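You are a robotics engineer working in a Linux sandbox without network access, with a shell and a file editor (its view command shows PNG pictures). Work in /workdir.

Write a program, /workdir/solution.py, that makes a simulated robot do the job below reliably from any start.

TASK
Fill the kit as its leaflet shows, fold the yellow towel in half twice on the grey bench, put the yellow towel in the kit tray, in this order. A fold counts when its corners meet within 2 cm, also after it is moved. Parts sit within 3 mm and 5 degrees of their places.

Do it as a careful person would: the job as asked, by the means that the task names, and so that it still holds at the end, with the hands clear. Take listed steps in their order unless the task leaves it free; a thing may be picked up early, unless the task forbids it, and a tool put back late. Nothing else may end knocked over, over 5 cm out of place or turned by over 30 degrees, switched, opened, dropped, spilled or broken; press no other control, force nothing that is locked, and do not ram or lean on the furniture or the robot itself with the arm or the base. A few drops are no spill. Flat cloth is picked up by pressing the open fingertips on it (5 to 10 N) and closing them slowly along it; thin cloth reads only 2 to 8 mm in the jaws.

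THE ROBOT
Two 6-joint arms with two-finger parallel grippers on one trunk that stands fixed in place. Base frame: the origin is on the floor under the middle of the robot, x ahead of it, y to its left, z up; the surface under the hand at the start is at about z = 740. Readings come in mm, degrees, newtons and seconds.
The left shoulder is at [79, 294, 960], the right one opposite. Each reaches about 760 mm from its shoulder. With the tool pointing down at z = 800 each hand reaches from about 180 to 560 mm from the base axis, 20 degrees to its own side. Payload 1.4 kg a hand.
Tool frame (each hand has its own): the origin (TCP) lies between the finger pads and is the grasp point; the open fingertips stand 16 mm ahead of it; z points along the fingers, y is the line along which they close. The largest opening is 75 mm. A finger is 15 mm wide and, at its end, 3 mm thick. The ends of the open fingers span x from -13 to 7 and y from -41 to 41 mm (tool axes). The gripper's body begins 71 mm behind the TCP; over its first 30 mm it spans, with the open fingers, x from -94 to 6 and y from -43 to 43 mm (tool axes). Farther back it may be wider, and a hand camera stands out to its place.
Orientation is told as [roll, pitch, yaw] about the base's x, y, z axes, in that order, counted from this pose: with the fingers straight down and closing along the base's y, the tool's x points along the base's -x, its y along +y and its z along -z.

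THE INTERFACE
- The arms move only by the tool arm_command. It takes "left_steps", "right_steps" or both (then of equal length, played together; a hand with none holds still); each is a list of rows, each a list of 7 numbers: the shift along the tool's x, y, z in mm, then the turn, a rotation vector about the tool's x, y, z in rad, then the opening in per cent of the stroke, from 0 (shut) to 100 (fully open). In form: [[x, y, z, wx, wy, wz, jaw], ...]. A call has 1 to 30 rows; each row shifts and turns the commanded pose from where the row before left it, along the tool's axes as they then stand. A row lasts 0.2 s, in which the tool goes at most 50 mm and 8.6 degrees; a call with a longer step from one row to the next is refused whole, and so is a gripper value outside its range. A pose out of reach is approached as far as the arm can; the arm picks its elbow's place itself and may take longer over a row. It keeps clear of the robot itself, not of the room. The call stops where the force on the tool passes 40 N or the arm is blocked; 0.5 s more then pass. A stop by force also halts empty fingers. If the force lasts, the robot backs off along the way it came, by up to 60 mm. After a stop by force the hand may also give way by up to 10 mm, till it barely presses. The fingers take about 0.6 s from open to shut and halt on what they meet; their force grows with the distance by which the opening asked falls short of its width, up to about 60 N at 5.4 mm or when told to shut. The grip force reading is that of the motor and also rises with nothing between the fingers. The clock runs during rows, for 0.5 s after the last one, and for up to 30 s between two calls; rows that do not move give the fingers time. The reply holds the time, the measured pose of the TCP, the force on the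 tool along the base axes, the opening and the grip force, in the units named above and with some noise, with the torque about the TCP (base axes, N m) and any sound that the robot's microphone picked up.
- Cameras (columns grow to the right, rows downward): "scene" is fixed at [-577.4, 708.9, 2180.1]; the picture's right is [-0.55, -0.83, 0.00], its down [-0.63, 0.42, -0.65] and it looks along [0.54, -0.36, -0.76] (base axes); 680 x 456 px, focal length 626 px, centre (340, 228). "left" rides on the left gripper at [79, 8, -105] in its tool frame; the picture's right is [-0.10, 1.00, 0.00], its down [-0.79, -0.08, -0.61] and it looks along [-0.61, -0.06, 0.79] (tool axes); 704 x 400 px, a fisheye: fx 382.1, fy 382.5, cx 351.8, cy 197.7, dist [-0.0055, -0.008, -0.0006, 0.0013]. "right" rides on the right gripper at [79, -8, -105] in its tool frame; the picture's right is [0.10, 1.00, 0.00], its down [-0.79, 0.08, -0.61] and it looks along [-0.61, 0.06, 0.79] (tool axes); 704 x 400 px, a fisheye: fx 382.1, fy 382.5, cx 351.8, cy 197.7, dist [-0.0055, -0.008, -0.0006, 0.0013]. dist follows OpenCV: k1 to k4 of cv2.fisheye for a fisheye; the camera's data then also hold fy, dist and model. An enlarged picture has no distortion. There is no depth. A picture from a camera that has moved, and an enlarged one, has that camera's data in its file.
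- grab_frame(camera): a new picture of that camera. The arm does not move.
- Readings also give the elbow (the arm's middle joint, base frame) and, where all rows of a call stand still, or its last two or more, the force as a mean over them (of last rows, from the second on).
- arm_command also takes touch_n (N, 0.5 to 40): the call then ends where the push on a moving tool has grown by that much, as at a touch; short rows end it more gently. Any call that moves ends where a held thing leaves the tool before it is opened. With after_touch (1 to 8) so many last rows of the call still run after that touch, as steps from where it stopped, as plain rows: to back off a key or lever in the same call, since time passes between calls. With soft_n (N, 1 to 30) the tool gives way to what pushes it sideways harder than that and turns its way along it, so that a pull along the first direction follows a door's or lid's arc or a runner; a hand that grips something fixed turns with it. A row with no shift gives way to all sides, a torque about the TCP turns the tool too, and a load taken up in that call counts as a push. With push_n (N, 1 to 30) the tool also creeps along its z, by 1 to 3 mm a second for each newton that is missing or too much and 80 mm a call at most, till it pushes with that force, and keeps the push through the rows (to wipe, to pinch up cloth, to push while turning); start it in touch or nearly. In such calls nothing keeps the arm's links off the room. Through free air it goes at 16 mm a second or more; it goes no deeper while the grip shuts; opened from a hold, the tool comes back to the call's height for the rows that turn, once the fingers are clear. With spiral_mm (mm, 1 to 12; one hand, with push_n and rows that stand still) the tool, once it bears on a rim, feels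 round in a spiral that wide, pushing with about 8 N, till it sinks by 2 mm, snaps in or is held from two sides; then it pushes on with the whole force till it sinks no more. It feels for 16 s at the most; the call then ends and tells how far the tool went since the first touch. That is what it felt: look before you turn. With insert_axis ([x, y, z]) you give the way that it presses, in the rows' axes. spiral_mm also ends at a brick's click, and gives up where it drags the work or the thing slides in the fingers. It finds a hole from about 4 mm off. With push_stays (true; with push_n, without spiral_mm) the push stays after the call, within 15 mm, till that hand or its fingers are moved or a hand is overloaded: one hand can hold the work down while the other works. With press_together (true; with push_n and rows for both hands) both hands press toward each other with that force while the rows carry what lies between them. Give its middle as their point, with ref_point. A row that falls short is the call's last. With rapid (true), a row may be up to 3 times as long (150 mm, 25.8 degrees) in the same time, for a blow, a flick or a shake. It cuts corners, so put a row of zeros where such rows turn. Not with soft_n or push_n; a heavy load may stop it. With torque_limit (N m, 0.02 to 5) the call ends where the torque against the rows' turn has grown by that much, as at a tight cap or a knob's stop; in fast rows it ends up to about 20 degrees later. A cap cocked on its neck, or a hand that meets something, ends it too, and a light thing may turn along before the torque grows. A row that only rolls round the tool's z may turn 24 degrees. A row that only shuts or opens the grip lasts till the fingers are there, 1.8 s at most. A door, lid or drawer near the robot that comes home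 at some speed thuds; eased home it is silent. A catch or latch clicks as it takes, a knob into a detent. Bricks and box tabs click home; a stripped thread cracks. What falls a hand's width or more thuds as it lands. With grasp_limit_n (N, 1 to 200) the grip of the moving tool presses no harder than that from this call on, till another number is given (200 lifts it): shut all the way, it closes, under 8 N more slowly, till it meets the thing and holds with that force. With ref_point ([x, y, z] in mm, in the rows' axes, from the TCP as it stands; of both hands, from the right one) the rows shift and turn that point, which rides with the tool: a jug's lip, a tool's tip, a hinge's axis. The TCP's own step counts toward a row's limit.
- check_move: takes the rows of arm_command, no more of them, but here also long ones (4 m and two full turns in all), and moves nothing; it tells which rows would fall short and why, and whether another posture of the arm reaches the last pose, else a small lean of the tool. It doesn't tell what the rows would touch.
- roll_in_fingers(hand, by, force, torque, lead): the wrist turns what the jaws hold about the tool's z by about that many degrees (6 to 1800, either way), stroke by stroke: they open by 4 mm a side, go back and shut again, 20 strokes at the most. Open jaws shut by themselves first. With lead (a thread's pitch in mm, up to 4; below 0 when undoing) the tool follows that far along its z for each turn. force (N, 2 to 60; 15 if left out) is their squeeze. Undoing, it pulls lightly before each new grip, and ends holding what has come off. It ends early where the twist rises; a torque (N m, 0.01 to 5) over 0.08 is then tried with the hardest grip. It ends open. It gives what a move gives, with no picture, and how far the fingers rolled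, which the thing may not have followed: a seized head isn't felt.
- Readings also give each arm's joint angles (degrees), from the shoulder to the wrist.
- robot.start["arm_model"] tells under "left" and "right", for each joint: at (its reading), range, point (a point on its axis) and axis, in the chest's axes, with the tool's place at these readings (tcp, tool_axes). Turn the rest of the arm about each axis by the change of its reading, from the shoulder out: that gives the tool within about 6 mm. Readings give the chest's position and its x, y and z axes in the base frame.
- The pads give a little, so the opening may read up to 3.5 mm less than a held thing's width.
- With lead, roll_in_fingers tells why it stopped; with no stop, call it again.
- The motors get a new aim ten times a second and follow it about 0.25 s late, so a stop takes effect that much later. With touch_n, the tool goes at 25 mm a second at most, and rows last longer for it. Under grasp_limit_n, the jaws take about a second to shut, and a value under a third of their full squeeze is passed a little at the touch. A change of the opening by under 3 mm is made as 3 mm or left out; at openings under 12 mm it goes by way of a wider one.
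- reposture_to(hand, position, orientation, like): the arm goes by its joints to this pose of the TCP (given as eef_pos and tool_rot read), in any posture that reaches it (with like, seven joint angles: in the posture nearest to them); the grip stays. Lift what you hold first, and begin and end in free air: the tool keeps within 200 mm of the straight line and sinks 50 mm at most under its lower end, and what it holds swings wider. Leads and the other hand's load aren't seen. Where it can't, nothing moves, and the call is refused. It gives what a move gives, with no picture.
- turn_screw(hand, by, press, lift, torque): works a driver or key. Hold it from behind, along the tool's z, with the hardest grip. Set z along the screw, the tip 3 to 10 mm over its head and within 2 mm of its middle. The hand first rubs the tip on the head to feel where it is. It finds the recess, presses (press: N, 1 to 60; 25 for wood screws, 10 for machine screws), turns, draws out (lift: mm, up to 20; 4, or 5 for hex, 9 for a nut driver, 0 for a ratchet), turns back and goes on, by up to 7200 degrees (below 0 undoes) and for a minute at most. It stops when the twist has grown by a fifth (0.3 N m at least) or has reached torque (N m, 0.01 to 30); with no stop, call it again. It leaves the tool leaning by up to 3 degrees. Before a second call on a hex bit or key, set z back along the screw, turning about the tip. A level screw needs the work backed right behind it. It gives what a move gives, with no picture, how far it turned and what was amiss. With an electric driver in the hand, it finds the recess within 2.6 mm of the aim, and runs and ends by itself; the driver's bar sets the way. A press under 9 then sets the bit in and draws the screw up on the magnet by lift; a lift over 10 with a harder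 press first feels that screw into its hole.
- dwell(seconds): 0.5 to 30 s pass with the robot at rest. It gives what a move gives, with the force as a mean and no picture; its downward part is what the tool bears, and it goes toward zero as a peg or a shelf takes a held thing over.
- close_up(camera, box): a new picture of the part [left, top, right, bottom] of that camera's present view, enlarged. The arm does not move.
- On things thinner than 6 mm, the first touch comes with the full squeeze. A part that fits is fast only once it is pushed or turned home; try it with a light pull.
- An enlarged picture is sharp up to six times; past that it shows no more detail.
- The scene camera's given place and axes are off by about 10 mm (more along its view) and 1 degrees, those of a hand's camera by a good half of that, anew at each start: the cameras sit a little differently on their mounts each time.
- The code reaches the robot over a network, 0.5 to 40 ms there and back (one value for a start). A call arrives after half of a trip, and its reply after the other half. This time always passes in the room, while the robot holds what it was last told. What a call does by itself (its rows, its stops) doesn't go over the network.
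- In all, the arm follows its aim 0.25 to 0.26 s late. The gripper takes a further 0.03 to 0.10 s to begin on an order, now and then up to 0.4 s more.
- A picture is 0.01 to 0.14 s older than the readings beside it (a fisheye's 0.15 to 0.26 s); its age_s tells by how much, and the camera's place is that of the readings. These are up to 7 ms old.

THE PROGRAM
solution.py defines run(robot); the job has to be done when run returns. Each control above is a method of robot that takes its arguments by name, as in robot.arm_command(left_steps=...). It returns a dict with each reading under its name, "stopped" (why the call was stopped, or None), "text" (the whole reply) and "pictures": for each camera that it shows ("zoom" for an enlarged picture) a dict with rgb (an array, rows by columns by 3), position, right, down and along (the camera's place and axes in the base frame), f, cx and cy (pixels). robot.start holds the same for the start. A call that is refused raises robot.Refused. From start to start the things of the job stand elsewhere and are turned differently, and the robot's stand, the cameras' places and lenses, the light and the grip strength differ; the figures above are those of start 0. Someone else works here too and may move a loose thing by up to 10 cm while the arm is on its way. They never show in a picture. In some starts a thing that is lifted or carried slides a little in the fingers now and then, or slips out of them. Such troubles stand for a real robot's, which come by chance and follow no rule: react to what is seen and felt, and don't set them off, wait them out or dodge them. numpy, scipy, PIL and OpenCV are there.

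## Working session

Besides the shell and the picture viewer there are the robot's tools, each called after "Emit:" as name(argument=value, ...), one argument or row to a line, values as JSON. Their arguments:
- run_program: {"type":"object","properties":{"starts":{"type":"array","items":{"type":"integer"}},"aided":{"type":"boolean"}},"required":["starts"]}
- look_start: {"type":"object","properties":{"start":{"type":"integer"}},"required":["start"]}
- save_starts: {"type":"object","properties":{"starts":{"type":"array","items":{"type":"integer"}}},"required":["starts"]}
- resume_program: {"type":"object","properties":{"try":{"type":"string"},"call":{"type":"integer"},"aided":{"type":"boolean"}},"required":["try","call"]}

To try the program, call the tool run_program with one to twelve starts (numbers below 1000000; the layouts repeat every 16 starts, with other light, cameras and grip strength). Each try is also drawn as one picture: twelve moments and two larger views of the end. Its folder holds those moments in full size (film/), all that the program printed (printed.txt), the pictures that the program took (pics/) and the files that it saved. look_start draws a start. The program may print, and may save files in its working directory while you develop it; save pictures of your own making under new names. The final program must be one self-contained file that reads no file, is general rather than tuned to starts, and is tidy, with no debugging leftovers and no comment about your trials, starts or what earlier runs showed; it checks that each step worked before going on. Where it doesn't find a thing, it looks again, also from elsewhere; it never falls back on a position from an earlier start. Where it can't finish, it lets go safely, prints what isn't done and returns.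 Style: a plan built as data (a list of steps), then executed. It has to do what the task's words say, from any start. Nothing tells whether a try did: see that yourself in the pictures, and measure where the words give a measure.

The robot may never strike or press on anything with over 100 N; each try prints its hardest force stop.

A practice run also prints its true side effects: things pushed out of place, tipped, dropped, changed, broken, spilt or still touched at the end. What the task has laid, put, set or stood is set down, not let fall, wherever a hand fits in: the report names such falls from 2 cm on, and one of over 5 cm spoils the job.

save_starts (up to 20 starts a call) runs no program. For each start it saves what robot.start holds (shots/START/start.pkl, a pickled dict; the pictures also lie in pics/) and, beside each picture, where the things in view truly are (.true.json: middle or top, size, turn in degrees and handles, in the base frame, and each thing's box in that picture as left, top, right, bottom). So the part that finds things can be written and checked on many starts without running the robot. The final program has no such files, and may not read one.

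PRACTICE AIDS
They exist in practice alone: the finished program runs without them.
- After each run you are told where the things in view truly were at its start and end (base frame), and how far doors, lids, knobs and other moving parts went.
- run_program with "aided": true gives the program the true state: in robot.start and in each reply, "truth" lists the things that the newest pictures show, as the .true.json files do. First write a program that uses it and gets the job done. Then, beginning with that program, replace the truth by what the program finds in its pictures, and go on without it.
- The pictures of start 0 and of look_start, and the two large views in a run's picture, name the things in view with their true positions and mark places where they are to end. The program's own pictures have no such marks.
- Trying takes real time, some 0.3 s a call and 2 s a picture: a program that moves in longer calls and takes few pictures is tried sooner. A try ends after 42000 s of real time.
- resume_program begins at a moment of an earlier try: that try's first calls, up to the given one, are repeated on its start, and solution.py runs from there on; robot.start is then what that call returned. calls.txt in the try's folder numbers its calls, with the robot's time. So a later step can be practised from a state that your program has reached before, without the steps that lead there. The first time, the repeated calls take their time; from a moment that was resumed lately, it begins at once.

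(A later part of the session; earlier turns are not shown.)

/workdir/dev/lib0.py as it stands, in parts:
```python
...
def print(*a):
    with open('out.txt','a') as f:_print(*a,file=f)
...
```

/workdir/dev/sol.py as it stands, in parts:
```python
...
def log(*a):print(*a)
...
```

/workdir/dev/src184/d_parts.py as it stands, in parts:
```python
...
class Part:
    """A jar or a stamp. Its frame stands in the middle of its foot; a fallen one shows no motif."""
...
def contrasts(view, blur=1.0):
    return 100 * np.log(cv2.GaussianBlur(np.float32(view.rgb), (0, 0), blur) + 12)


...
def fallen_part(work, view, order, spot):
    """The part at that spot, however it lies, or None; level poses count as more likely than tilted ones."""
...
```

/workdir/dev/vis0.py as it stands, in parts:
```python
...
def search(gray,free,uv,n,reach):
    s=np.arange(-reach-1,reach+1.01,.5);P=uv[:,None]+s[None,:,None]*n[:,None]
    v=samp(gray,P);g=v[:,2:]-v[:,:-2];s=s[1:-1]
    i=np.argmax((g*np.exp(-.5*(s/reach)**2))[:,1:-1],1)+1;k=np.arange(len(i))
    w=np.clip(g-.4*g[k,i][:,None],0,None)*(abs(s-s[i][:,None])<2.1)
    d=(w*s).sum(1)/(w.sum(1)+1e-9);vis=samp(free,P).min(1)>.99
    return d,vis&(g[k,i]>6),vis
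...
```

```bash
cd /workdir; ls runs/185_start137; grep -v "s arm_command$\|s dwell$\|s grab_frame$\|s close_up$" runs/185_start137/calls.txt | head -20; cat src/f_kit.py | grep -v "^\s*log(\|^\s*say(\|^$" | cut -c1-130; python3 - <<'EOF'
import glob,re,cv2,numpy as np
for s,cols,w in((137,10,200),(162,7,280)):
    f=sorted(glob.glob(f'runs/185_start{s}/pics/*.png'),key=lambda p:int(re.search(r'/(\d+)_[a-z_]+\.png',p)[1]));print(s,len(f))
    T=[]
    for p in f[:130]:
        im=cv2.resize(cv2.imread(p),(w,w*4//7),interpolation=cv2.INTER_AREA);cv2.putText(im,p.split('/')[-1][:-4],(2,12),0,.45,(255,0,255),1);T.append(im)
    T+=[T[0]*0]*(-len(T)%cols)
    cv2.imwrite(f'dev/m{s}.png',np.vstack([np.hstack(T[i:i+cols]) for i in range(0,len(T),cols)]))
EOF
```

```text
calls.txt
film
film.png
pics
printed.txt
solution.py
# ---------------------------------------------------------------- filling the kit
GRIP_HEIGHT, PAD_AHEAD, CARRY_HEIGHT = 36.0, 8.0, 54.0
JAW_SPARE = 18.0
# A part that lies on its side is gripped this far above its axis, to keep the slanting fingers off the bench.
LYING_LIFT = 5.0
def hand_points(arm, opening):
    """The hand's outline, with further points all along the fingers."""
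    shares = np.array([0.1, 0.2, 0.35, 0.5, 0.75])[:, None, None]
    fingers = [hull[:4] + shares * (hull[4:] - hull[:4]) for hull in gripper_hulls(opening, 84)[:2]]
    return np.vstack([arm.outline(opening), *fingers[0], *fingers[1]])
def parts_room(work, points, but):
    """Distance of points from all parts but one."""
    room = np.full(points.shape[:-1], 500.0)
    for order, frame in known_frames(work, but).items():
        x, y, z = np.moveaxis(apply(inverse(frame), points), -1, 0)
        across = [np.hypot(x, y)] if order.kind == "jar" else [abs(x), abs(y)]
        along = np.maximum(z - PART_HEIGHT, -z)
        room = np.minimum(room, outside(*np.subtract(across, HALF_WIDTH[order.kind]), along))
    return room
def hand_merit(work, order, tools, opening):
    """How freely the hand can come down to each pose and rise again; negative where it cannot."""
    arm = work.right
    above = shifted(tools, CARRY_HEIGHT * UP)
    merit = np.min([arm.slack(tools) - 1.5, arm.slack(above) - 1.5, work.wrist_room(arm, tools) - 12,
                    arm.body_room(tools) - 6, arm.body_room(above) - 6], 0)
    shape = hand_points(arm, opening)
    points, margin = apply_each(tools[merit > 0], shape), np.where(shape[:, 2] > -10, 0, 6)
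    rooms = [points[..., 2] - margin - 1, work.leaflet_room(points) - 6, parts_room(work, points, order) - 3,
             work.tray_room(points) - margin + 1]
    merit[merit > 0] = np.minimum(merit[merit > 0], np.min(rooms, (0, 2), initial=8))
    return merit
def grip_pose(yaw, lean, roll=0.0):
    """The hand's pose in the frame of the part that it grips."""
    return pose((GRIP_HEIGHT - PAD_AHEAD) * UP, hand_axes(yaw, lean, roll)) @ pose([0, 0, -PAD_AHEAD])
def grips(work, order, askew, spare):
    """Ways to take a part: the hand's poses, how the part then sits in it, and their merits."""
    part = work.parts[order]
    yaws = np.arange(0, 360, 10) if order.kind == "jar" else np.add.outer(np.arange(0, 360, 90), askew)
    leans = np.arange(-180, 180, 4) if part.fallen else np.arange(-24, 57, 4)
    yaw, lean, roll = (axis.ravel() for axis in np.meshgrid(yaws, leans, np.arange(-12, 13, 4)))
    upended = part.frame[2, 2] < -0.5
    higher = pose(part.frame[2, :3] * [LYING_LIFT, LYING_LIFT, (2 * GRIP_HEIGHT - PART_HEIGHT) * upended])
    tools = part.frame @ higher @ grip_pose(yaw, lean, roll)
    slew = wrapped(yaw, 90) * (order.kind == "stamp")
    holds = inverse(higher @ grip_pose(yaw - slew, lean))
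    merit = hand_merit(work, order, tools, 2 * HALF_WIDTH[order.kind] + spare)
    fit = merit > 0
    return tools[fit], holds[fit], (merit - 0.1 * abs(lean) - 0.5 * abs(roll) - 0.3 * abs(slew))[fit]
def seats(work, order):
    """The poses in which a part may sit in its pocket."""
    yaws = np.arange(0, 360, 15) if order.kind == "jar" else np.zeros(1)
    return work.tray @ order.frame @ pose([0, 0, 0], turn(np.radians(yaws)[:, None] * UP))
def resting_places(work, order):
    """Free places on the bench, within easy reach, where a part can be stood and taken anew."""
    arm = work.right
    points = raised(grid(*BENCH + [[50, 50], [0, -700]], 20), 15).reshape(-1, 3)
    room = np.min([parts_room(work, points, order), work.tray_room(points), work.leaflet_room(points)], 0)
    ease = np.minimum(room, 70) - 0.3 * abs(length(points[:, :2] - arm.shoulder[:2]) - 370)
    chosen = raised(points[room > 40][np.argsort(-ease[room > 40])[:12]])
    return np.array([pose(place, yawed(yaw)) for place in chosen for yaw in range(0, 360, 30)]).reshape(-1, 4, 4)
def lying_places(work, order):
    """Poses in which a part that cannot be stood up in one go can be laid, so that it can be from there."""
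    lying = resting_places(work, order) @ twist([-PART_HEIGHT / 2, 0, HALF_WIDTH[order.kind], 0, 90, 0])
    tools = [lying @ twist([-LYING_LIFT, 0, 0, slew, 0, 0]) @ grip_pose(0, 52) for slew in (-20, 20)]
    ease = np.min([hand_merit(work, order, slewed, STROKE / 2) for slewed in tools], 0)
    rolls = np.array([pose([0, 0, 0], yawed(yaw)) for yaw in range(0, 360, 90)])
    return (lying[ease > 0, None] @ rolls).reshape(-1, 4, 4)
def best_goal(work, order, hold, goals):
    """The one among these poses of a part that is easiest to reach with the part so held, or None."""
    tools = goals @ inverse(hold)
    merit = hand_merit(work, order, tools, 2 * HALF_WIDTH[order.kind] + 8)
    effort = abs(work.right.angles_for(tools)[:, 5]) + abs(heading(goals[:, :3, 0])) / 100
    ease = np.where(merit > 0, merit - effort, -np.inf)
    return goals[np.argmax(ease)] if (merit > 0).any() else None
def plan_transfer(work, order, destination, spare):
    """The best grip, hold and goal that take a part to one of the poses that `destination` gives."""
    if work.parts[order].fallen and destination is seats:
        return None
    tools, holds, merits = grips(work, order, [0] if destination is seats else np.arange(-40, 41, 10), spare)
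    goals = destination(work, order)
    lowest = apply_each(goals[:4, None] @ inverse(holds), work.right.outline(STROKE / 2))[..., 2].min(-1)
    usable = np.flatnonzero((lowest > 3).any(0))
    for k in usable[np.argsort(-merits[usable])][:150]:
        goal = best_goal(work, order, holds[k], goals)
        if goal is not None:
            return tools[k], holds[k], goal
    return None
def holding(arm, order):
    return arm.width > 2 * HALF_WIDTH[order.kind] - 6
def seen_hold(view, tool, kind, hold):
    """How the part sits in the hand by this picture; it may have slid or swung in the fingers."""
    frame = fit_part(view, tool, kind, tool @ hold, (9, 1, 14, 0, 21, 0))
    return hold if frame is None else inverse(tool) @ frame
def drawn_back(tool, share=1.0):
    """The pose from which the hand goes in for this grip."""
    return shifted(tool @ pose([0, 0, -24 * share]), 18 * share * UP)
def aim(work, order, tool):
    """Look at the part from just above; returns the corrected grip, or None if the part is elsewhere."""
    arm, expected = work.right, work.parts[order]
    work.tag = 'hover'
    view = work.look(arm)
    noticed = not expected.fallen and order in notice_parts(work, view, expected.place + [[-130], [130]])
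    distance, angle = gap(expected.frame, work.parts[order].frame)
    if distance > 8 or angle > 10:
        return None
    frame = fit_part(view, arm.tool, order.kind, work.parts[order].frame, (14, 12, 14, 0, 0, 0))
    if frame is None and not noticed:
        find_parts(work, [order])
        return None
    return shifted(tool, (work.parts[order].frame if frame is None else frame)[:3, 3] - expected.frame[:3, 3])
def take(work, order, tool, spare):
    """Grip the part and lift it; returns whether it is in the hand."""
    arm = work.right
    arm.jaw = 2 * HALF_WIDTH[order.kind] + spare
    work.swing(arm, drawn_back(tool), GRIP_HEIGHT + CARRY_HEIGHT)
    tool = aim(work, order, tool)
    if tool is None:
        return False
    work.move({arm: [drawn_back(tool, 0.65), shifted(tool, 1.5 * UP)]}, step=10, rest=1)
    work.settle({arm: tool}, 3, 2)
    work.set_jaws({arm: 0}, grasp_limit_n=40)
    work.move({arm: [shifted(tool, CARRY_HEIGHT * UP)]}, step=18)
    if holding(arm, order):
        del work.parts[order]
    return holding(arm, order)
def tray_near(work, view):
    """The tray's pose as this picture shows it, if it is still where it was."""
    return track_tray(view, work.tray, (12, 8, 5, 3, 2, 2), work.taken, (10, 10, 3, 1, 1, 3))
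def line_up(work, order, hold, seat):
    """Bring the held part just over its pocket; returns how it is held and where the seat is."""
    arm, tray = work.right, None
    for clearance in (22, 18):
        view = work.look(arm)
        VIEWS[-1].update(hold=hold, kind=order.kind)
        hold = seen_hold(view, arm.tool, order.kind, hold)
        d = view.dbg
        view.hide(body_points(order.kind, arm.tool @ hold, 2), 2)
        seen = tray_near(work, view)
        tray = tray if seen is None else seen
        if tray is None or not holding(arm, order):
            return hold, None
        work.tray = levelled(tray)
        work.move({arm: [shifted(tray @ seat @ inverse(hold), clearance * UP)]}, step=12, rest=1)
    return hold, tray @ seat
def sink(work, hold, seat):
    """Lower the part into its pocket; if it lands on the foam, try again a little to each side."""
    arm, goal = work.right, seat @ inverse(hold)
    depth = FOAM_TOP - TRAY_FLOOR
    def offset():
        return (inverse(seat) @ arm.tool @ hold)[:3, 3]
    o = []
    for aside in [np.zeros(2), *2.2 * toward(heading(goal[:3, 0]) + np.array([0, 180, 90, 270]))]:
        above = shifted(goal, raised(aside, depth + 4))
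        work.move({arm: [above]}, step=4, rest=1)
        work.settle({arm: above}, 1.8, 2)
        work.move({arm: [shifted(arm.aim, raised(0.4 * (above - arm.tool)[:2, 3], -depth - 1))]}, step=4, rest=1)
        o.append(offset())
        if offset()[2] < depth - 4:
            work.move({arm: [shifted(arm.aim, -5 * UP)]}, step=3, rest=1)
        if offset()[2] < depth - 5.5:
            return True
    return False
def is_seated(work, view, order):
    """Whether the picture shows the part down in its pocket, the right way round."""
    tray = tray_near(work, view)
    seat = (work.tray if tray is None else tray) @ order.frame
    for part in parts_in(work, view, seat[:2, 3] + [[-40], [40]], seat[2, 3]):
        distance, angle = gap(seat, part.turned_like(order).frame)
        if order_for(work, part) is order and distance < 2.5 and (order.kind == "jar" or angle < 4):
            return True
    return False
def insert(work, order, hold, seat):
    """Put the held part into its pocket, and take it up again as long as it does not sit well."""
    arm, width = work.right, 2 * HALF_WIDTH[order.kind]
    seat = inverse(work.tray) @ seat
    for _ in range(3):
        above = shifted(work.tray @ seat @ inverse(hold), (CARRY_HEIGHT - TRAY_FLOOR) * UP)
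        if not (work.swing(arm, above, GRIP_HEIGHT + CARRY_HEIGHT) and holding(arm, order)):
            break
        work.tag = 'held'
        hold, place = line_up(work, order, hold, seat)
        if place is None:
            refind_tray(work)
        elif sink(work, hold, place):
            goal = arm.tool
            work.move({arm: [goal]})
            work.set_jaws({arm: width + 8})
            work.move({arm: [shifted(goal, 25 * UP)]}, step=9)
            arm.jaw = width + JAW_SPARE
            work.move({arm: [shifted(goal, 55 * UP)]}, rest=2)
            work.filled.add(order)
            work.tag = 'done'
            if is_seated(work, work.look(arm), order):
                return
            work.filled.remove(order)
            work.move({arm: [shifted(goal, 4 * UP)]}, step=12, rest=1)
            work.set_jaws({arm: 0})
    set_down(work, order, hold, best_goal(work, order, hold, resting_places(work, order)))
def set_down(work, order, hold, place):
    """Stand the held part on the bench, and see where it is."""
    arm = work.right
    if holding(arm, order):
        if place is None:
            raise Failure(f"there is no room to set the {order.kind} down")
        work.swing(arm, shifted(place @ inverse(hold), 22 * UP), GRIP_HEIGHT + CARRY_HEIGHT)
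        goal = place @ inverse(seen_hold(work.look(arm), arm.tool, order.kind, hold))
        work.move({arm: [shifted(goal, 8 * UP), shifted(goal, -UP)]}, step=5, rest=1)
        work.set_jaws({arm: 2 * HALF_WIDTH[order.kind] + JAW_SPARE})
        work.move({arm: [shifted(goal, 45 * UP)]}, step=15, rest=2)
        work.tag = 'rest'
        if order in notice_parts(work, work.look(arm), place[:2, 3] + [[-80], [80]]):
            return
    find_parts(work, [order])
def fish_out(work, order):
    """Take a part that gives no proper grip as it comes between the wide open fingers, and lay it on the bench."""
    arm, middle = work.right, work.parts[order].middle
    yaw, lean = (axis.ravel() for axis in np.meshgrid(np.arange(0, 360, 10), (0, 10, -10, 20, -20, 30)))
    tools = pose(raised(middle[:2], max(middle[2], 16) + PAD_AHEAD), hand_axes(yaw, lean))
    merit = hand_merit(work, order, tools, STROKE)
    tool = tools[np.argmax(np.where(merit > 0, merit - 0.1 * abs(lean), -np.inf))]
    hold = inverse(tool) @ pose(middle - PART_HEIGHT / 2 * UP)
    place = best_goal(work, order, hold, resting_places(work, order))
    if merit.max() <= 0 or place is None:
        raise Failure(f"a {order.kind} cannot be gripped")
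    arm.jaw = STROKE
    if work.swing(arm, shifted(tool, CARRY_HEIGHT * UP), GRIP_HEIGHT + CARRY_HEIGHT):
        work.move({arm: [tool]}, step=6, touch_n=10)
        work.set_jaws({arm: 0}, grasp_limit_n=40)
        work.move({arm: [shifted(tool, CARRY_HEIGHT * UP)]}, step=18)
    if holding(arm, order):
        goal = place @ inverse(hold)
        work.swing(arm, at_height(goal, CARRY_HEIGHT), GRIP_HEIGHT + CARRY_HEIGHT)
        work.move({arm: [at_height(goal, PART_HEIGHT / 2)]}, step=4, touch_n=8)
        work.set_jaws({arm: STROKE})
        work.move({arm: [at_height(goal, GRIP_HEIGHT + CARRY_HEIGHT)]}, step=15)
    find_parts(work, [order])
def next_transfer(work, pending):
    """The move that gets on best with these parts; as a last resort, one that takes a neighbour out of the way."""
    spares, place = (JAW_SPARE, JAW_SPARE / 2), work.parts[pending[0]].place
    neighbours = [order for order, part in work.parts.items()
                  if order not in pending and length(part.place - place) < 90]
    for destination, spare, order in [*itertools.product((seats, resting_places, lying_places), spares, pending),
                                      *itertools.product([resting_places], spares, neighbours)]:
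        transfer = plan_transfer(work, order, destination, spare)
        if transfer:
            return destination, spare, order, *transfer
    return None
def fill_pockets(work, kind):
    """Put all parts of this kind into their pockets, the nearest first."""
    misses = Counter()
    for _ in range(25):
        pending = [order for order in work.parts if order.kind == kind]
        if not pending:
            return
        pending.sort(key=lambda order: length(work.parts[order].place - work.right.shoulder[:2]))
        transfer = next_transfer(work, pending)
        if transfer is None:
            fish_out(work, pending[0])
            continue
        destination, spare, order, tool, hold, goal = transfer
        if take(work, order, tool, spare):
            (insert if destination is seats else set_down)(work, order, hold, goal)
        elif work.parts[order].fallen:
            misses[order] += 1
            if misses[order] % 2 == 0:
                fish_out(work, order)
    raise Failure(f"not every {kind} went into its pocket")
def check_kit(work):
    """See that every part sits in its pocket; those that do not count as loose again."""
    doubtful = list(work.orders)
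    for within in (400, 330, 290):
        tops = apply(work.tray, raised([order.place for order in doubtful], TRAY_FLOOR + PART_HEIGHT))
        marks = np.vstack([foam_marks(work)[::4], (tops[:, None] + raised(25 * section("jar", 4)[0])).reshape(-1, 3)])
        work.face(work.right, marks, border=30, within=within, steepness=0.8)
        work.tag = 'kit'
        view = work.look(work.right)
        doubtful = [order for order in doubtful if not is_seated(work, view, order)]
        if not doubtful:
            return
    work.filled -= set(doubtful)
    raise Failure(f"{len(doubtful)} of the kit's parts are not in their pockets")
137 162
162 42
```

View /workdir/runs/185_start137/film.png

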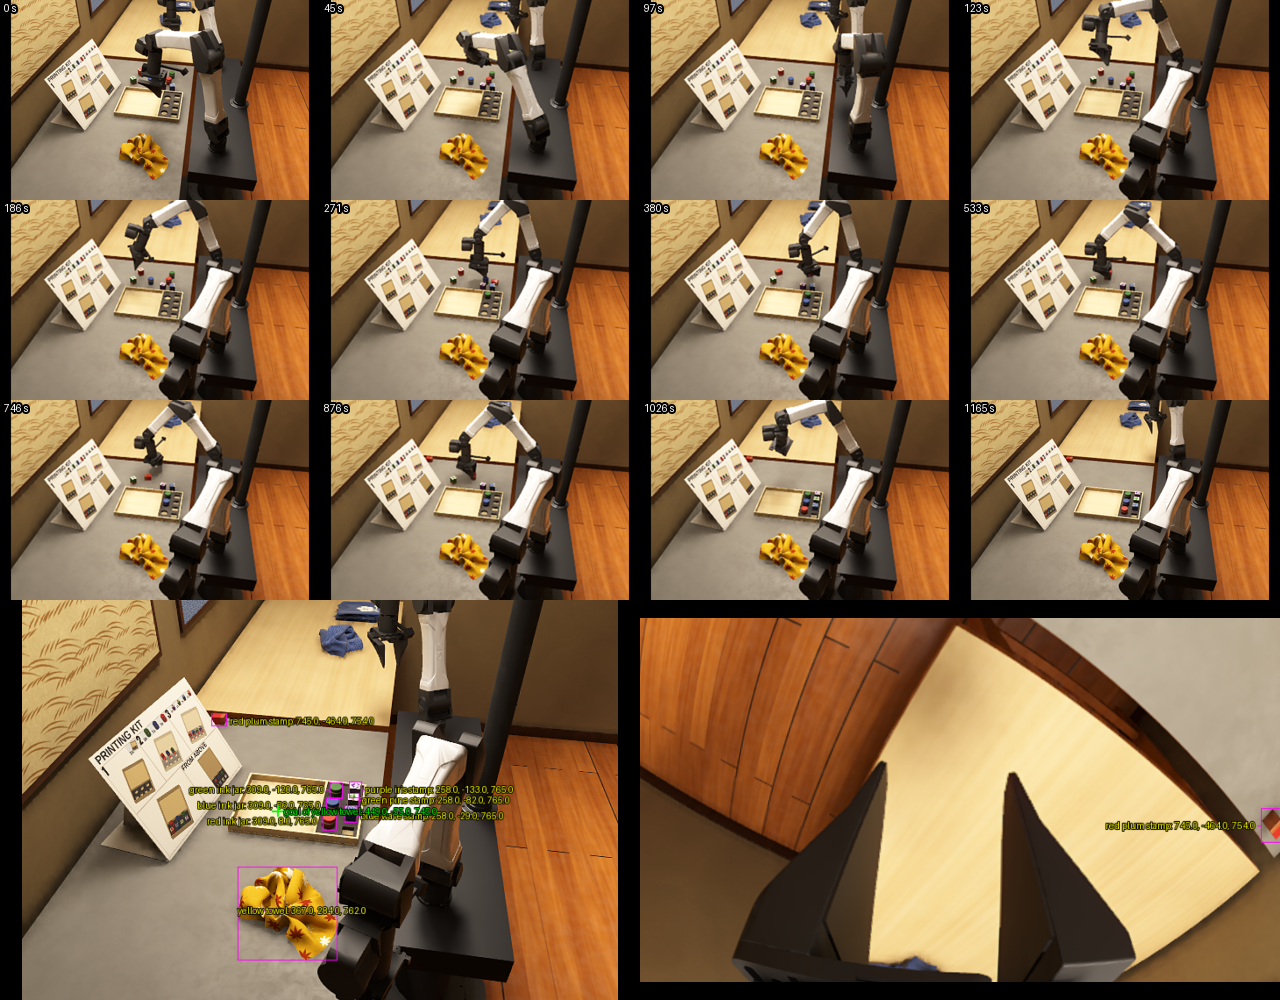

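View /workdir/dev/m137.png

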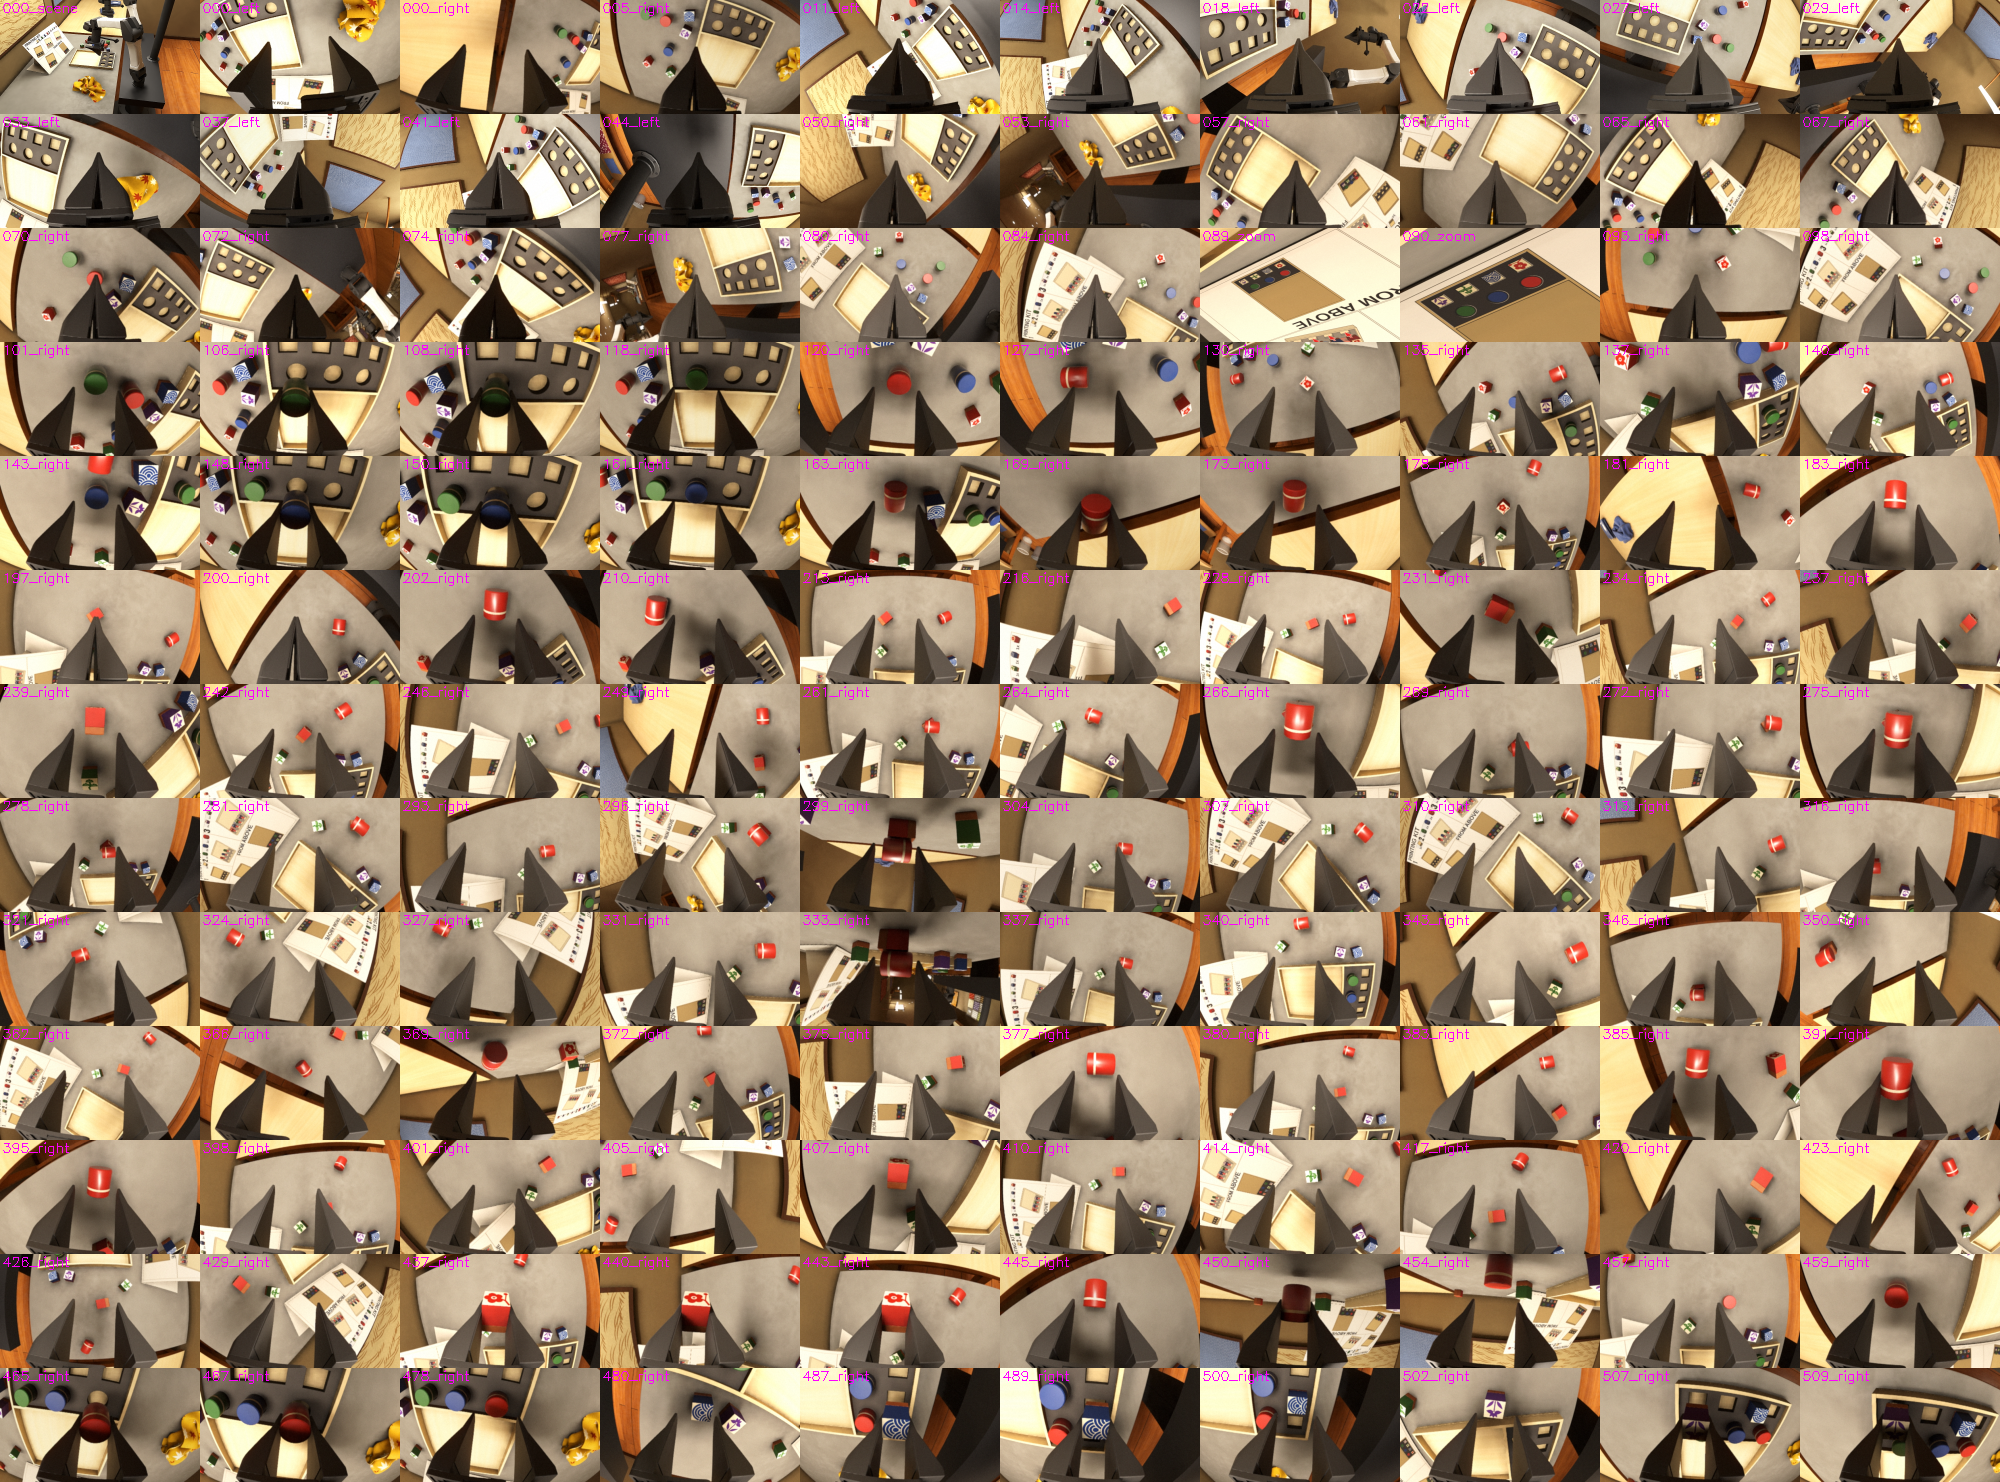

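View /workdir/dev/m162.png

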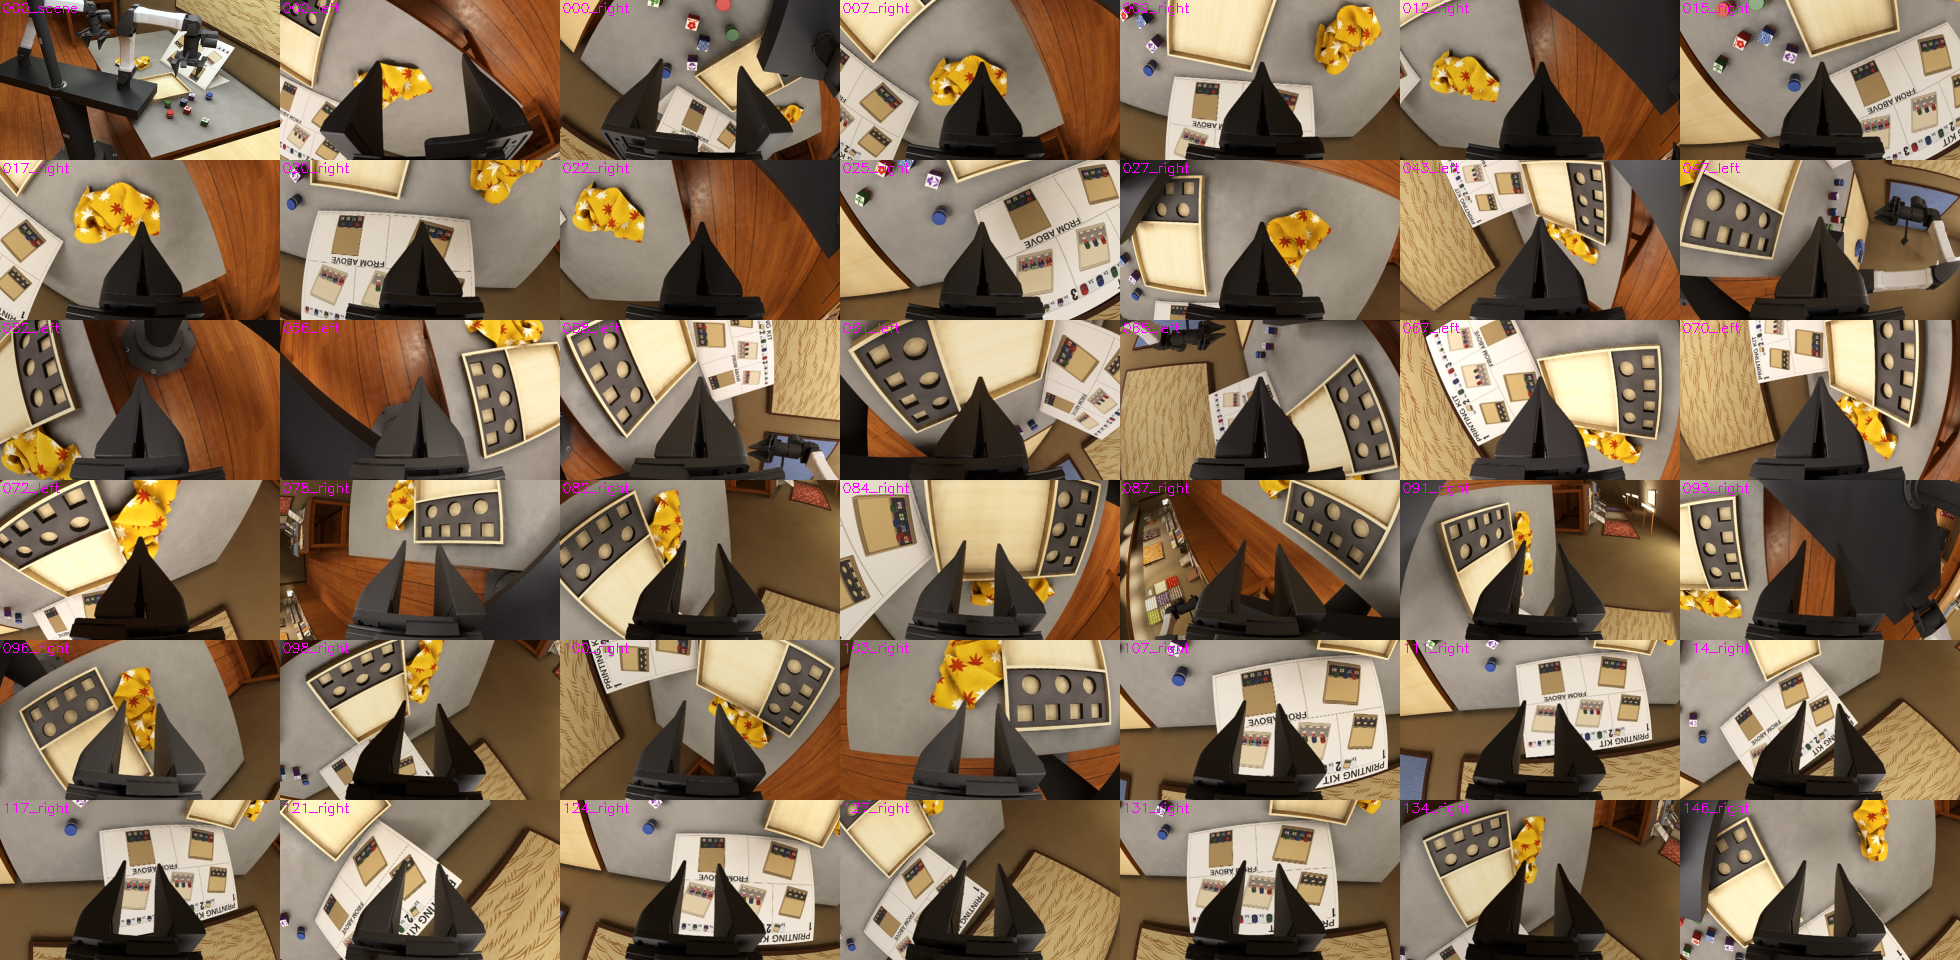

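```bash
cd /workdir; grep -v "^\s*log(\|^\s*say(\|^$" src/d_parts.py | sed -n '/^def fit_part/,$p' | cut -c1-130; grep -n "^HALF_WIDTH\|^PART_HEIGHT" src/*.py; grep -v "^\s*log(\|^\s*say(\|^$" src/e_leaflet.py | sed -n '1,/^def read_leaflet/p' | head -90
```

```text
def fit_part(view, pivot, kind, frame, spans):
    """The part's pose by this picture, or None; `spans` limit the search along and about the pivot's axes."""
    image, place = contrasts(view), inverse(pivot) @ frame
    slides = np.array(list(itertools.product(*(range(-span, span + 1, step)
                                               for span, step in zip(spans, (1, 1, 2, 3, 3, 3))))))
    trials = pivot @ pose(slides[:, :3], turn(np.radians(slides[:, 3:])))
    change = length(slides * [1, 1, 1, 0.6, 0.6, 0.6])
    scores = edge_scores(view, image, kind, trials @ place) - 0.08 * change / (change + 6)
    edges = part_edges(kind, apply(inverse(trials[np.argmax(scores)] @ place), view.eye))
    edges = np.c_[apply(place, edges[:, :3]), edges[:, 3:6] @ place[:3, :3].T, edges[:, 6:] @ place[:3, :3].T]
    whole = copy.copy(view)
    whole.clear = np.ones_like(view.clear)
    best, _, share = fit_edges(whole, image, trials[np.argmax(scores)], lambda eye: edges, (4, 3, 2),
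                               np.array(spans) / 12 + [1, 1, 0.5, 0.3, 0.3, 0.3], 1.0)
    view.dbg = (slides[np.argmax(scores)], round(float(scores.max()), 2), round(share, 2))
    VIEWS[-1].update(fit=best @ place, kind=kind, guess=frame)
    return best @ place if share > 0.5 and scores.max() > 0.42 else None
def order_for(work, part):
    """The leaflet's part that this one is, or None."""
    order = min(work.orders, key=lambda order: part.unlikeness(order) - 100 * part.motif_fits(order).max())
    return order if part.unlikeness(order) < 55 else None
def notice_parts(work, view, area):
    """Note the loose parts that the picture shows in that area; returns their orders."""
    noticed = []
    for part in parts_in(work, view, np.clip(area, *BENCH)):
        top = apply(part.frame, PART_HEIGHT * UP)
        order = order_for(work, part)
        if (order is not None and order not in [*noticed, *work.filled] and unit(view.eye - top)[2] > 0.5
                and work.leaflet_room(top) > 10 and work.tray_room(part.middle) > 8
                and edge_scores(view, contrasts(view), part.kind, part.frame[None])[0] > 0.55):
            work.parts[order] = part.turned_like(order)
            noticed.append(order)
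    return noticed
def known_frames(work, but):
    """Where all parts but one are, loose or in their pockets."""
    frames = {order: part.frame for order, part in work.parts.items()}
    frames.update({order: work.tray @ order.frame for order in work.filled})
    return {order: frame for order, frame in frames.items() if order is not but}
def tinted_spots(work, view, order):
    """Places where the picture shows the order's colour on something other than a known part."""
    tints = chroma(balanced(work, view))
    paint = unit(order.tint - LABEL_TINT * (order.kind == "stamp"))
    tinted = np.uint8(view.clear * (tints @ paint > np.maximum(0.93 * length(tints), 0.22)))
    for other, frame in known_frames(work, order).items():
        outline = view.project(body_points(other.kind, frame, 4))
        cv2.fillConvexPoly(tinted, cv2.convexHull(np.clip(outline, -9000, 9000).astype(np.int32)), 0)
    _, _, stats, middles = cv2.connectedComponentsWithStats(cv2.morphologyEx(tinted, cv2.MORPH_OPEN, np.ones((4, 4))))
    spots = view.onto(middles, 20)
    areas = stats[:, cv2.CC_STAT_AREA] * (length(spots - view.eye) / view.focal[0]) ** 2
    likely = ((areas > 200) & (areas < 3000) & (work.leaflet_room(spots) > 5)
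              & (np.clip(spots[:, :2], *BENCH) == spots[:, :2]).all(1))
    return spots[likely][np.argsort(-areas[likely])]
def fallen_part(work, view, order, spot):
    """The part at that spot, however it lies, or None; level poses count as more likely than tilted ones."""
    kind, coarse, fine = order.kind, contrasts(view, 2.0), contrasts(view)
    at_tray = (abs(apply(inverse(work.tray), spot)[:2]) < TRAY_HALF + 25).all()
    tilts, floors = ((90, 0, 180, 70, 110, 45, 20), (0, TRAY_FLOOR, FOAM_TOP)) if at_tray else ((90, 180), (0,))
    matches = []
    for tilt, yaw in itertools.product(tilts, range(0, 360, 10)):
        if tilt % 180 or yaw < (90 if kind == "stamp" else 1):
            heights = np.add(floors, HALF_WIDTH[kind] if tilt == 90 else PART_HEIGHT / 2)
            middles = [view.onto(view.project(spot), z) + raised(grid([-14, -14], [14, 14], 2)) for z in heights]
            axes = Rotation.from_euler("ZY", [yaw, tilt], degrees=True).as_matrix()
            frames = pose(np.reshape(middles, (-1, 3)), axes) @ pose(-PART_HEIGHT / 2 * UP)
            doubt = 0.12 * bool(tilt % 90) + 0.06 * (tilt % 180 == 0)
            scores = edge_scores(view, coarse, kind, frames, 3.0)
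            matches.append((scores.max() - doubt, doubt, frames[np.argmax(scores)]))
    nudges = np.array([twist([x, y, 0, 0, 0, yaw]) for x, y, yaw in
                       itertools.product(np.linspace(-2, 2, 7), np.linspace(-2, 2, 7), range(-6, 7, 2))])
    best, least = None, 0.48
    for _, doubt, frame in sorted(matches, key=lambda match: -match[0])[:20]:
        pivot = pose(apply(frame, PART_HEIGHT / 2 * UP))
        frames = pivot @ nudges @ inverse(pivot) @ frame
        scores = edge_scores(view, fine, kind, frames) - doubt
        if scores.max() > least:
            best, least = Part(kind, order.tint, frames[np.argmax(scores)]), scores.max()
    return best
def find_fallen(work, order, view):
    """Take a close look at each patch of the order's colour, till one of them proves to be the part."""
    for spot in tinted_spots(work, view, order)[:3]:
        work.face(work.right, spot + raised(grid([-30, -30], [30, 30], 60)).reshape(-1, 3), border=50, within=330)
        work.tag = 'fallen'
        near = work.look(work.right)
        if order in notice_parts(work, near, spot[:2] + [[-60], [60]]):
            return True
        spots = [other for other in tinted_spots(work, near, order) if length(other - spot) < 40]
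        part = fallen_part(work, near, order, spots[0]) if spots else None
        if part is not None:
            work.parts[order] = part
            return True
    return False
def find_parts(work, orders=None):
    """Look for the parts beside the tray, then all over the bench, till all of them are seen."""
    missing = [order for order in orders or work.orders if order not in work.filled]
    beside, everywhere = np.array([BENCH[0] + 30, [290, -140]]), BENCH + [[30, 30], [-130, -500]]
    for area, within in ((beside, 420), (everywhere, 450), (beside, 330), (everywhere, 350)):
        points = raised(grid(*area, 35), PART_HEIGHT).reshape(-1, 3)
        points = points[work.leaflet_room(points) > 20]
        for view in work.survey(work.right, points, 6, border=40, within=within, steepness=0.65):
            noticed = notice_parts(work, view, area + [[-50], [50]])
            missing = [order for order in missing if order not in noticed]
            if orders or within != 420:
                missing = [order for order in missing if not find_fallen(work, order, view)]
            if not missing:
                return
    raise Failure(f"{len(missing)} of the kit's parts could not be found")
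src/b_tray.py:10:PART_HEIGHT = 40.0
src/b_tray.py:11:HALF_WIDTH = {"jar": 17.0, "stamp": 14.0}
# ---------------------------------------------------------------- the leaflet
def tray_box(tray):
    corners = np.array(list(itertools.product((-1, 1), (-1, 1), (0, 1))))
    return apply(tray, corners * [*TRAY_HALF, TRAY_RIM])
def leaflet_foot(views):
    """The longest straight step from grey to white behind the tray: its frame and half its length."""
    along = np.arange(BENCH[0, 1], 560.0, 4.0)
    lines = np.array([pose([x, 0, 0], yawed(yaw)) for x in range(160, 360, 2) for yaw in range(-20, 21)])
    gain, count = 0, 0
    for view in views:
        (grey, near), (white, far) = (view.colours(apply_each(lines, along[:, None] * [0, 1, 0] + [x, 0, 0]))
                                      for x in (-6, 4))
        rise = np.log((white + 1.0) / (grey + 1.0)).min(-1)
        gain, count = gain + near * far * np.clip(rise - 0.14, -0.1, 0.1), count + near * far
    total = np.cumsum(np.where(count, gain / np.maximum(count, 1), -0.005), 1)
    line, last = np.unravel_index(np.argmax(total - np.minimum.accumulate(total, 1)), total.shape)
    first = np.argmin(total[line, :last + 1])
    return lines[line] @ pose([0, (along[first] + along[last]) / 2, 0]), (along[last] - along[first]) / 2
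def find_leaflet(work):
    """Find where the leaflet stands, so that it can be read and kept clear of."""
    views = []
    for middle in (60, -60, 180, 0):
        strip = raised(grid([190, middle - 300], [290, middle + 300], 50)).reshape(-1, 3)
        for view in work.survey(work.right, strip, 2, within=750, steepness=0.3):
            view.hide(tray_box(work.tray), 2)
            views.append(view)
        foot, half_width = leaflet_foot(views)
        if half_width > 195:
            work.leaflet = foot, half_width
            return
    raise Failure("the leaflet was not found")
def drawn_foam(view, board, quarter):
    """The corners of the dark foam in the plan that this quarter of the leaflet shows."""
    colours, seen = view.colours(apply(board, raised(grid(*quarter, 0.25))))
    dark = seen & (colours[..., 1] < 0.4 * np.percentile(view.rgb[..., 1], 90))
    dark = cv2.morphologyEx(np.uint8(dark), cv2.MORPH_OPEN, np.ones((6, 6)))
    outlines = cv2.findContours(dark, cv2.RETR_EXTERNAL, cv2.CHAIN_APPROX_SIMPLE)[0]
    if not outlines:
        return None
    corners = quarter[0] + 0.25 * cv2.boxPoints(cv2.minAreaRect(max(outlines, key=cv2.contourArea)))[:, ::-1]
    return apply(board, raised(corners[np.argsort(heading(corners - corners.mean(0)))]))
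def drawn_parts(view, corners):
    """The parts that the plan shows in the pockets, with their frames in the tray."""
    foam = FOAM_MIDDLE[:2] + np.array([[-1, -1], [1, -1], [1, 1], [-1, 1]]) * FOAM_HALF
    to_leaflet = np.linalg.lstsq(raised(foam, 1), corners, rcond=None)[0]
    image = np.float32(1.6 * view.rgb / np.percentile(view.rgb, 90, (0, 1)))
    return [describe(kind, pose(raised(middle, TRAY_FLOOR)),
                     lambda points: sample(image, view.project(raised(points, 1) @ to_leaflet)))
            for kind, middle in POCKETS]
def read_leaflet(work):
```

```bash
cd /workdir; grep -n "^class View" -A22 src/a_base.py | cut -c1-140; grep -n "^def balanced" -A10 src/*.py | cut -d- -f3- | cut -c1-130; cp -r src dev/src185; ./ed <<'EOF'
F('d').rep('''def fallen_part(work, view, order, spot):
    """The part at that spot, however it lies, or None; level poses count as more likely than tilted ones."""
    kind, coarse, fine = order.kind, contrasts(view, 2.0), contrasts(view)''','''def fallen_pose(work, view, kind, spot):
    """How well a part of this kind fits that spot, and in which pose; level poses count as the more likely."""
    coarse, fine = contrasts(view, 2.0), contrasts(view)''')
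F('d').rep('    best, least = None, 0.48\n','    fits = []\n')
F('d').rep('''        if scores.max() > least:
            best, least = Part(kind, order.tint, frames[np.argmax(scores)]), scores.max()
''','''        fits.append((scores.max(), frames[np.argmax(scores)]))
''')
EOF
sed -n '/fits.append/,/^def find_parts/p' src/d_parts.py; grep -n "fallen_part" src/*.py; cd dev; python3 - <<'EOF'
import cv2,numpy as np
T=[cv2.imread(f'../runs/185_start162/pics/{n}_right.png')[:200] for n in (107,111,117,124,131,114)]
cv2.imwrite('t1.png',np.vstack([np.hstack(T[i:i+2]) for i in (0,2,4)]))
for im,xs in((T[0],range(245,600,35)),(T[3],range(250,580,35))):
    g=np.log(cv2.GaussianBlur(np.float32(im),(0,0),1.5)+1);r=(g[8:130]-g[:122]).min(-1)
    print([(x,int(r[45:,x].argmax())+49,round(float(r[45:,x].max()),2)) for x in xs])
EOF
```

```text
162:class View:
163-    """A picture with its lens and its camera's pose."""
164-
165-    def __init__(self, picture, frame=None):
166-        axes = np.array([picture["right"], picture["down"], picture["along"]]).T
167-        self.read_frame = pose(picture["position"], turn(turn_vector(axes)))
168-        self.frame = self.read_frame if frame is None else frame
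169-        self.rgb = np.asarray(picture["rgb"], np.uint8)
170-        self.size = np.array(self.rgb.shape[1::-1])
171-        self.focal = np.array([picture["f"], picture.get("fy", picture["f"])])
172-        self.centre = np.array([picture["cx"], picture["cy"]]) - 0.5
173-        self.fisheye = np.r_[picture["dist"][::-1], 1] if picture.get("model") == "fisheye" else None
174-        self.clear = np.ones(self.rgb.shape[:2], np.float32)
175-
176-    @property
177-    def eye(self):
178-        return self.frame[:3, 3]
179-
180-    def pixels(self, local):
181-        """Pixels of points given in the camera's own axes."""
182-        if self.fisheye is None:
183-            return local[..., :2] / np.maximum(local[..., 2:], 1.0) * self.focal + self.centre
184-        angle = np.arctan2(length(local[..., :2]), local[..., 2])[..., None]
src/d_parts.py:53:def balanced(work, view):
    """The picture in units of the bench's own grey."""
    points = grid(*BENCH, 8)
    colours, seen = view.colours(raised(points))
    seen &= (abs(points[..., 1] - work.tray[1, 3]) > TRAY_HALF[1] + 20) & (points[..., 0] < 220)
    seen &= colours[..., 2] > 0.4 * colours[..., 0]
    colours = colours[seen] if seen.sum() > 50 else view.rgb.reshape(-1, 3)
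    blueness = (colours[:, 2] + 1.0) / (colours[:, 0] + 1.0)
    greyest = colours[(blueness >= np.percentile(blueness, 40)) & (blueness <= np.percentile(blueness, 80))]
    return (cv2.GaussianBlur(view.rgb, (0, 0), 0.6) / np.median(greyest, 0)).astype(np.float32)

        fits.append((scores.max(), frames[np.argmax(scores)]))
    log('fallen', spot, least, None if best is None else (best.middle, best.frame[:3, 2]))
    return best


def find_fallen(work, order, view):
    """Take a close look at each patch of the order's colour, till one of them proves to be the part."""
    for spot in tinted_spots(work, view, order)[:3]:
        work.face(work.right, spot + raised(grid([-30, -30], [30, 30], 60)).reshape(-1, 3), border=50, within=330)
        work.tag = 'fallen'
        near = work.look(work.right)
        if order in notice_parts(work, near, spot[:2] + [[-60], [60]]):
            return True
        spots = [other for other in tinted_spots(work, near, order) if length(other - spot) < 40]
        part = fallen_part(work, near, order, spots[0]) if spots else None
        if part is not None:
            work.parts[order] = part
            return True
    return False


def find_parts(work, orders=None):
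src/d_parts.py:260:        part = fallen_part(work, near, order, spots[0]) if spots else None
[(245, 87, 0.56), (280, 77, 0.51), (315, 117, 0.74), (350, 111, 0.71), (385, 57, 0.61), (420, 51, 0.71), (455, 49, 0.46), (490, 53, 0.12), (525, 90, 0.66), (560, 73, 0.87), (595, 97, 0.85)]
[(250, 72, 0.26), (285, 125, 0.1), (320, 83, 0.52), (355, 120, 0.65), (390, 121, 0.72), (425, 86, 0.55), (460, 88, 0.62), (495, 90, 0.58), (530, 71, 0.63), (565, 82, 0.53)]
```

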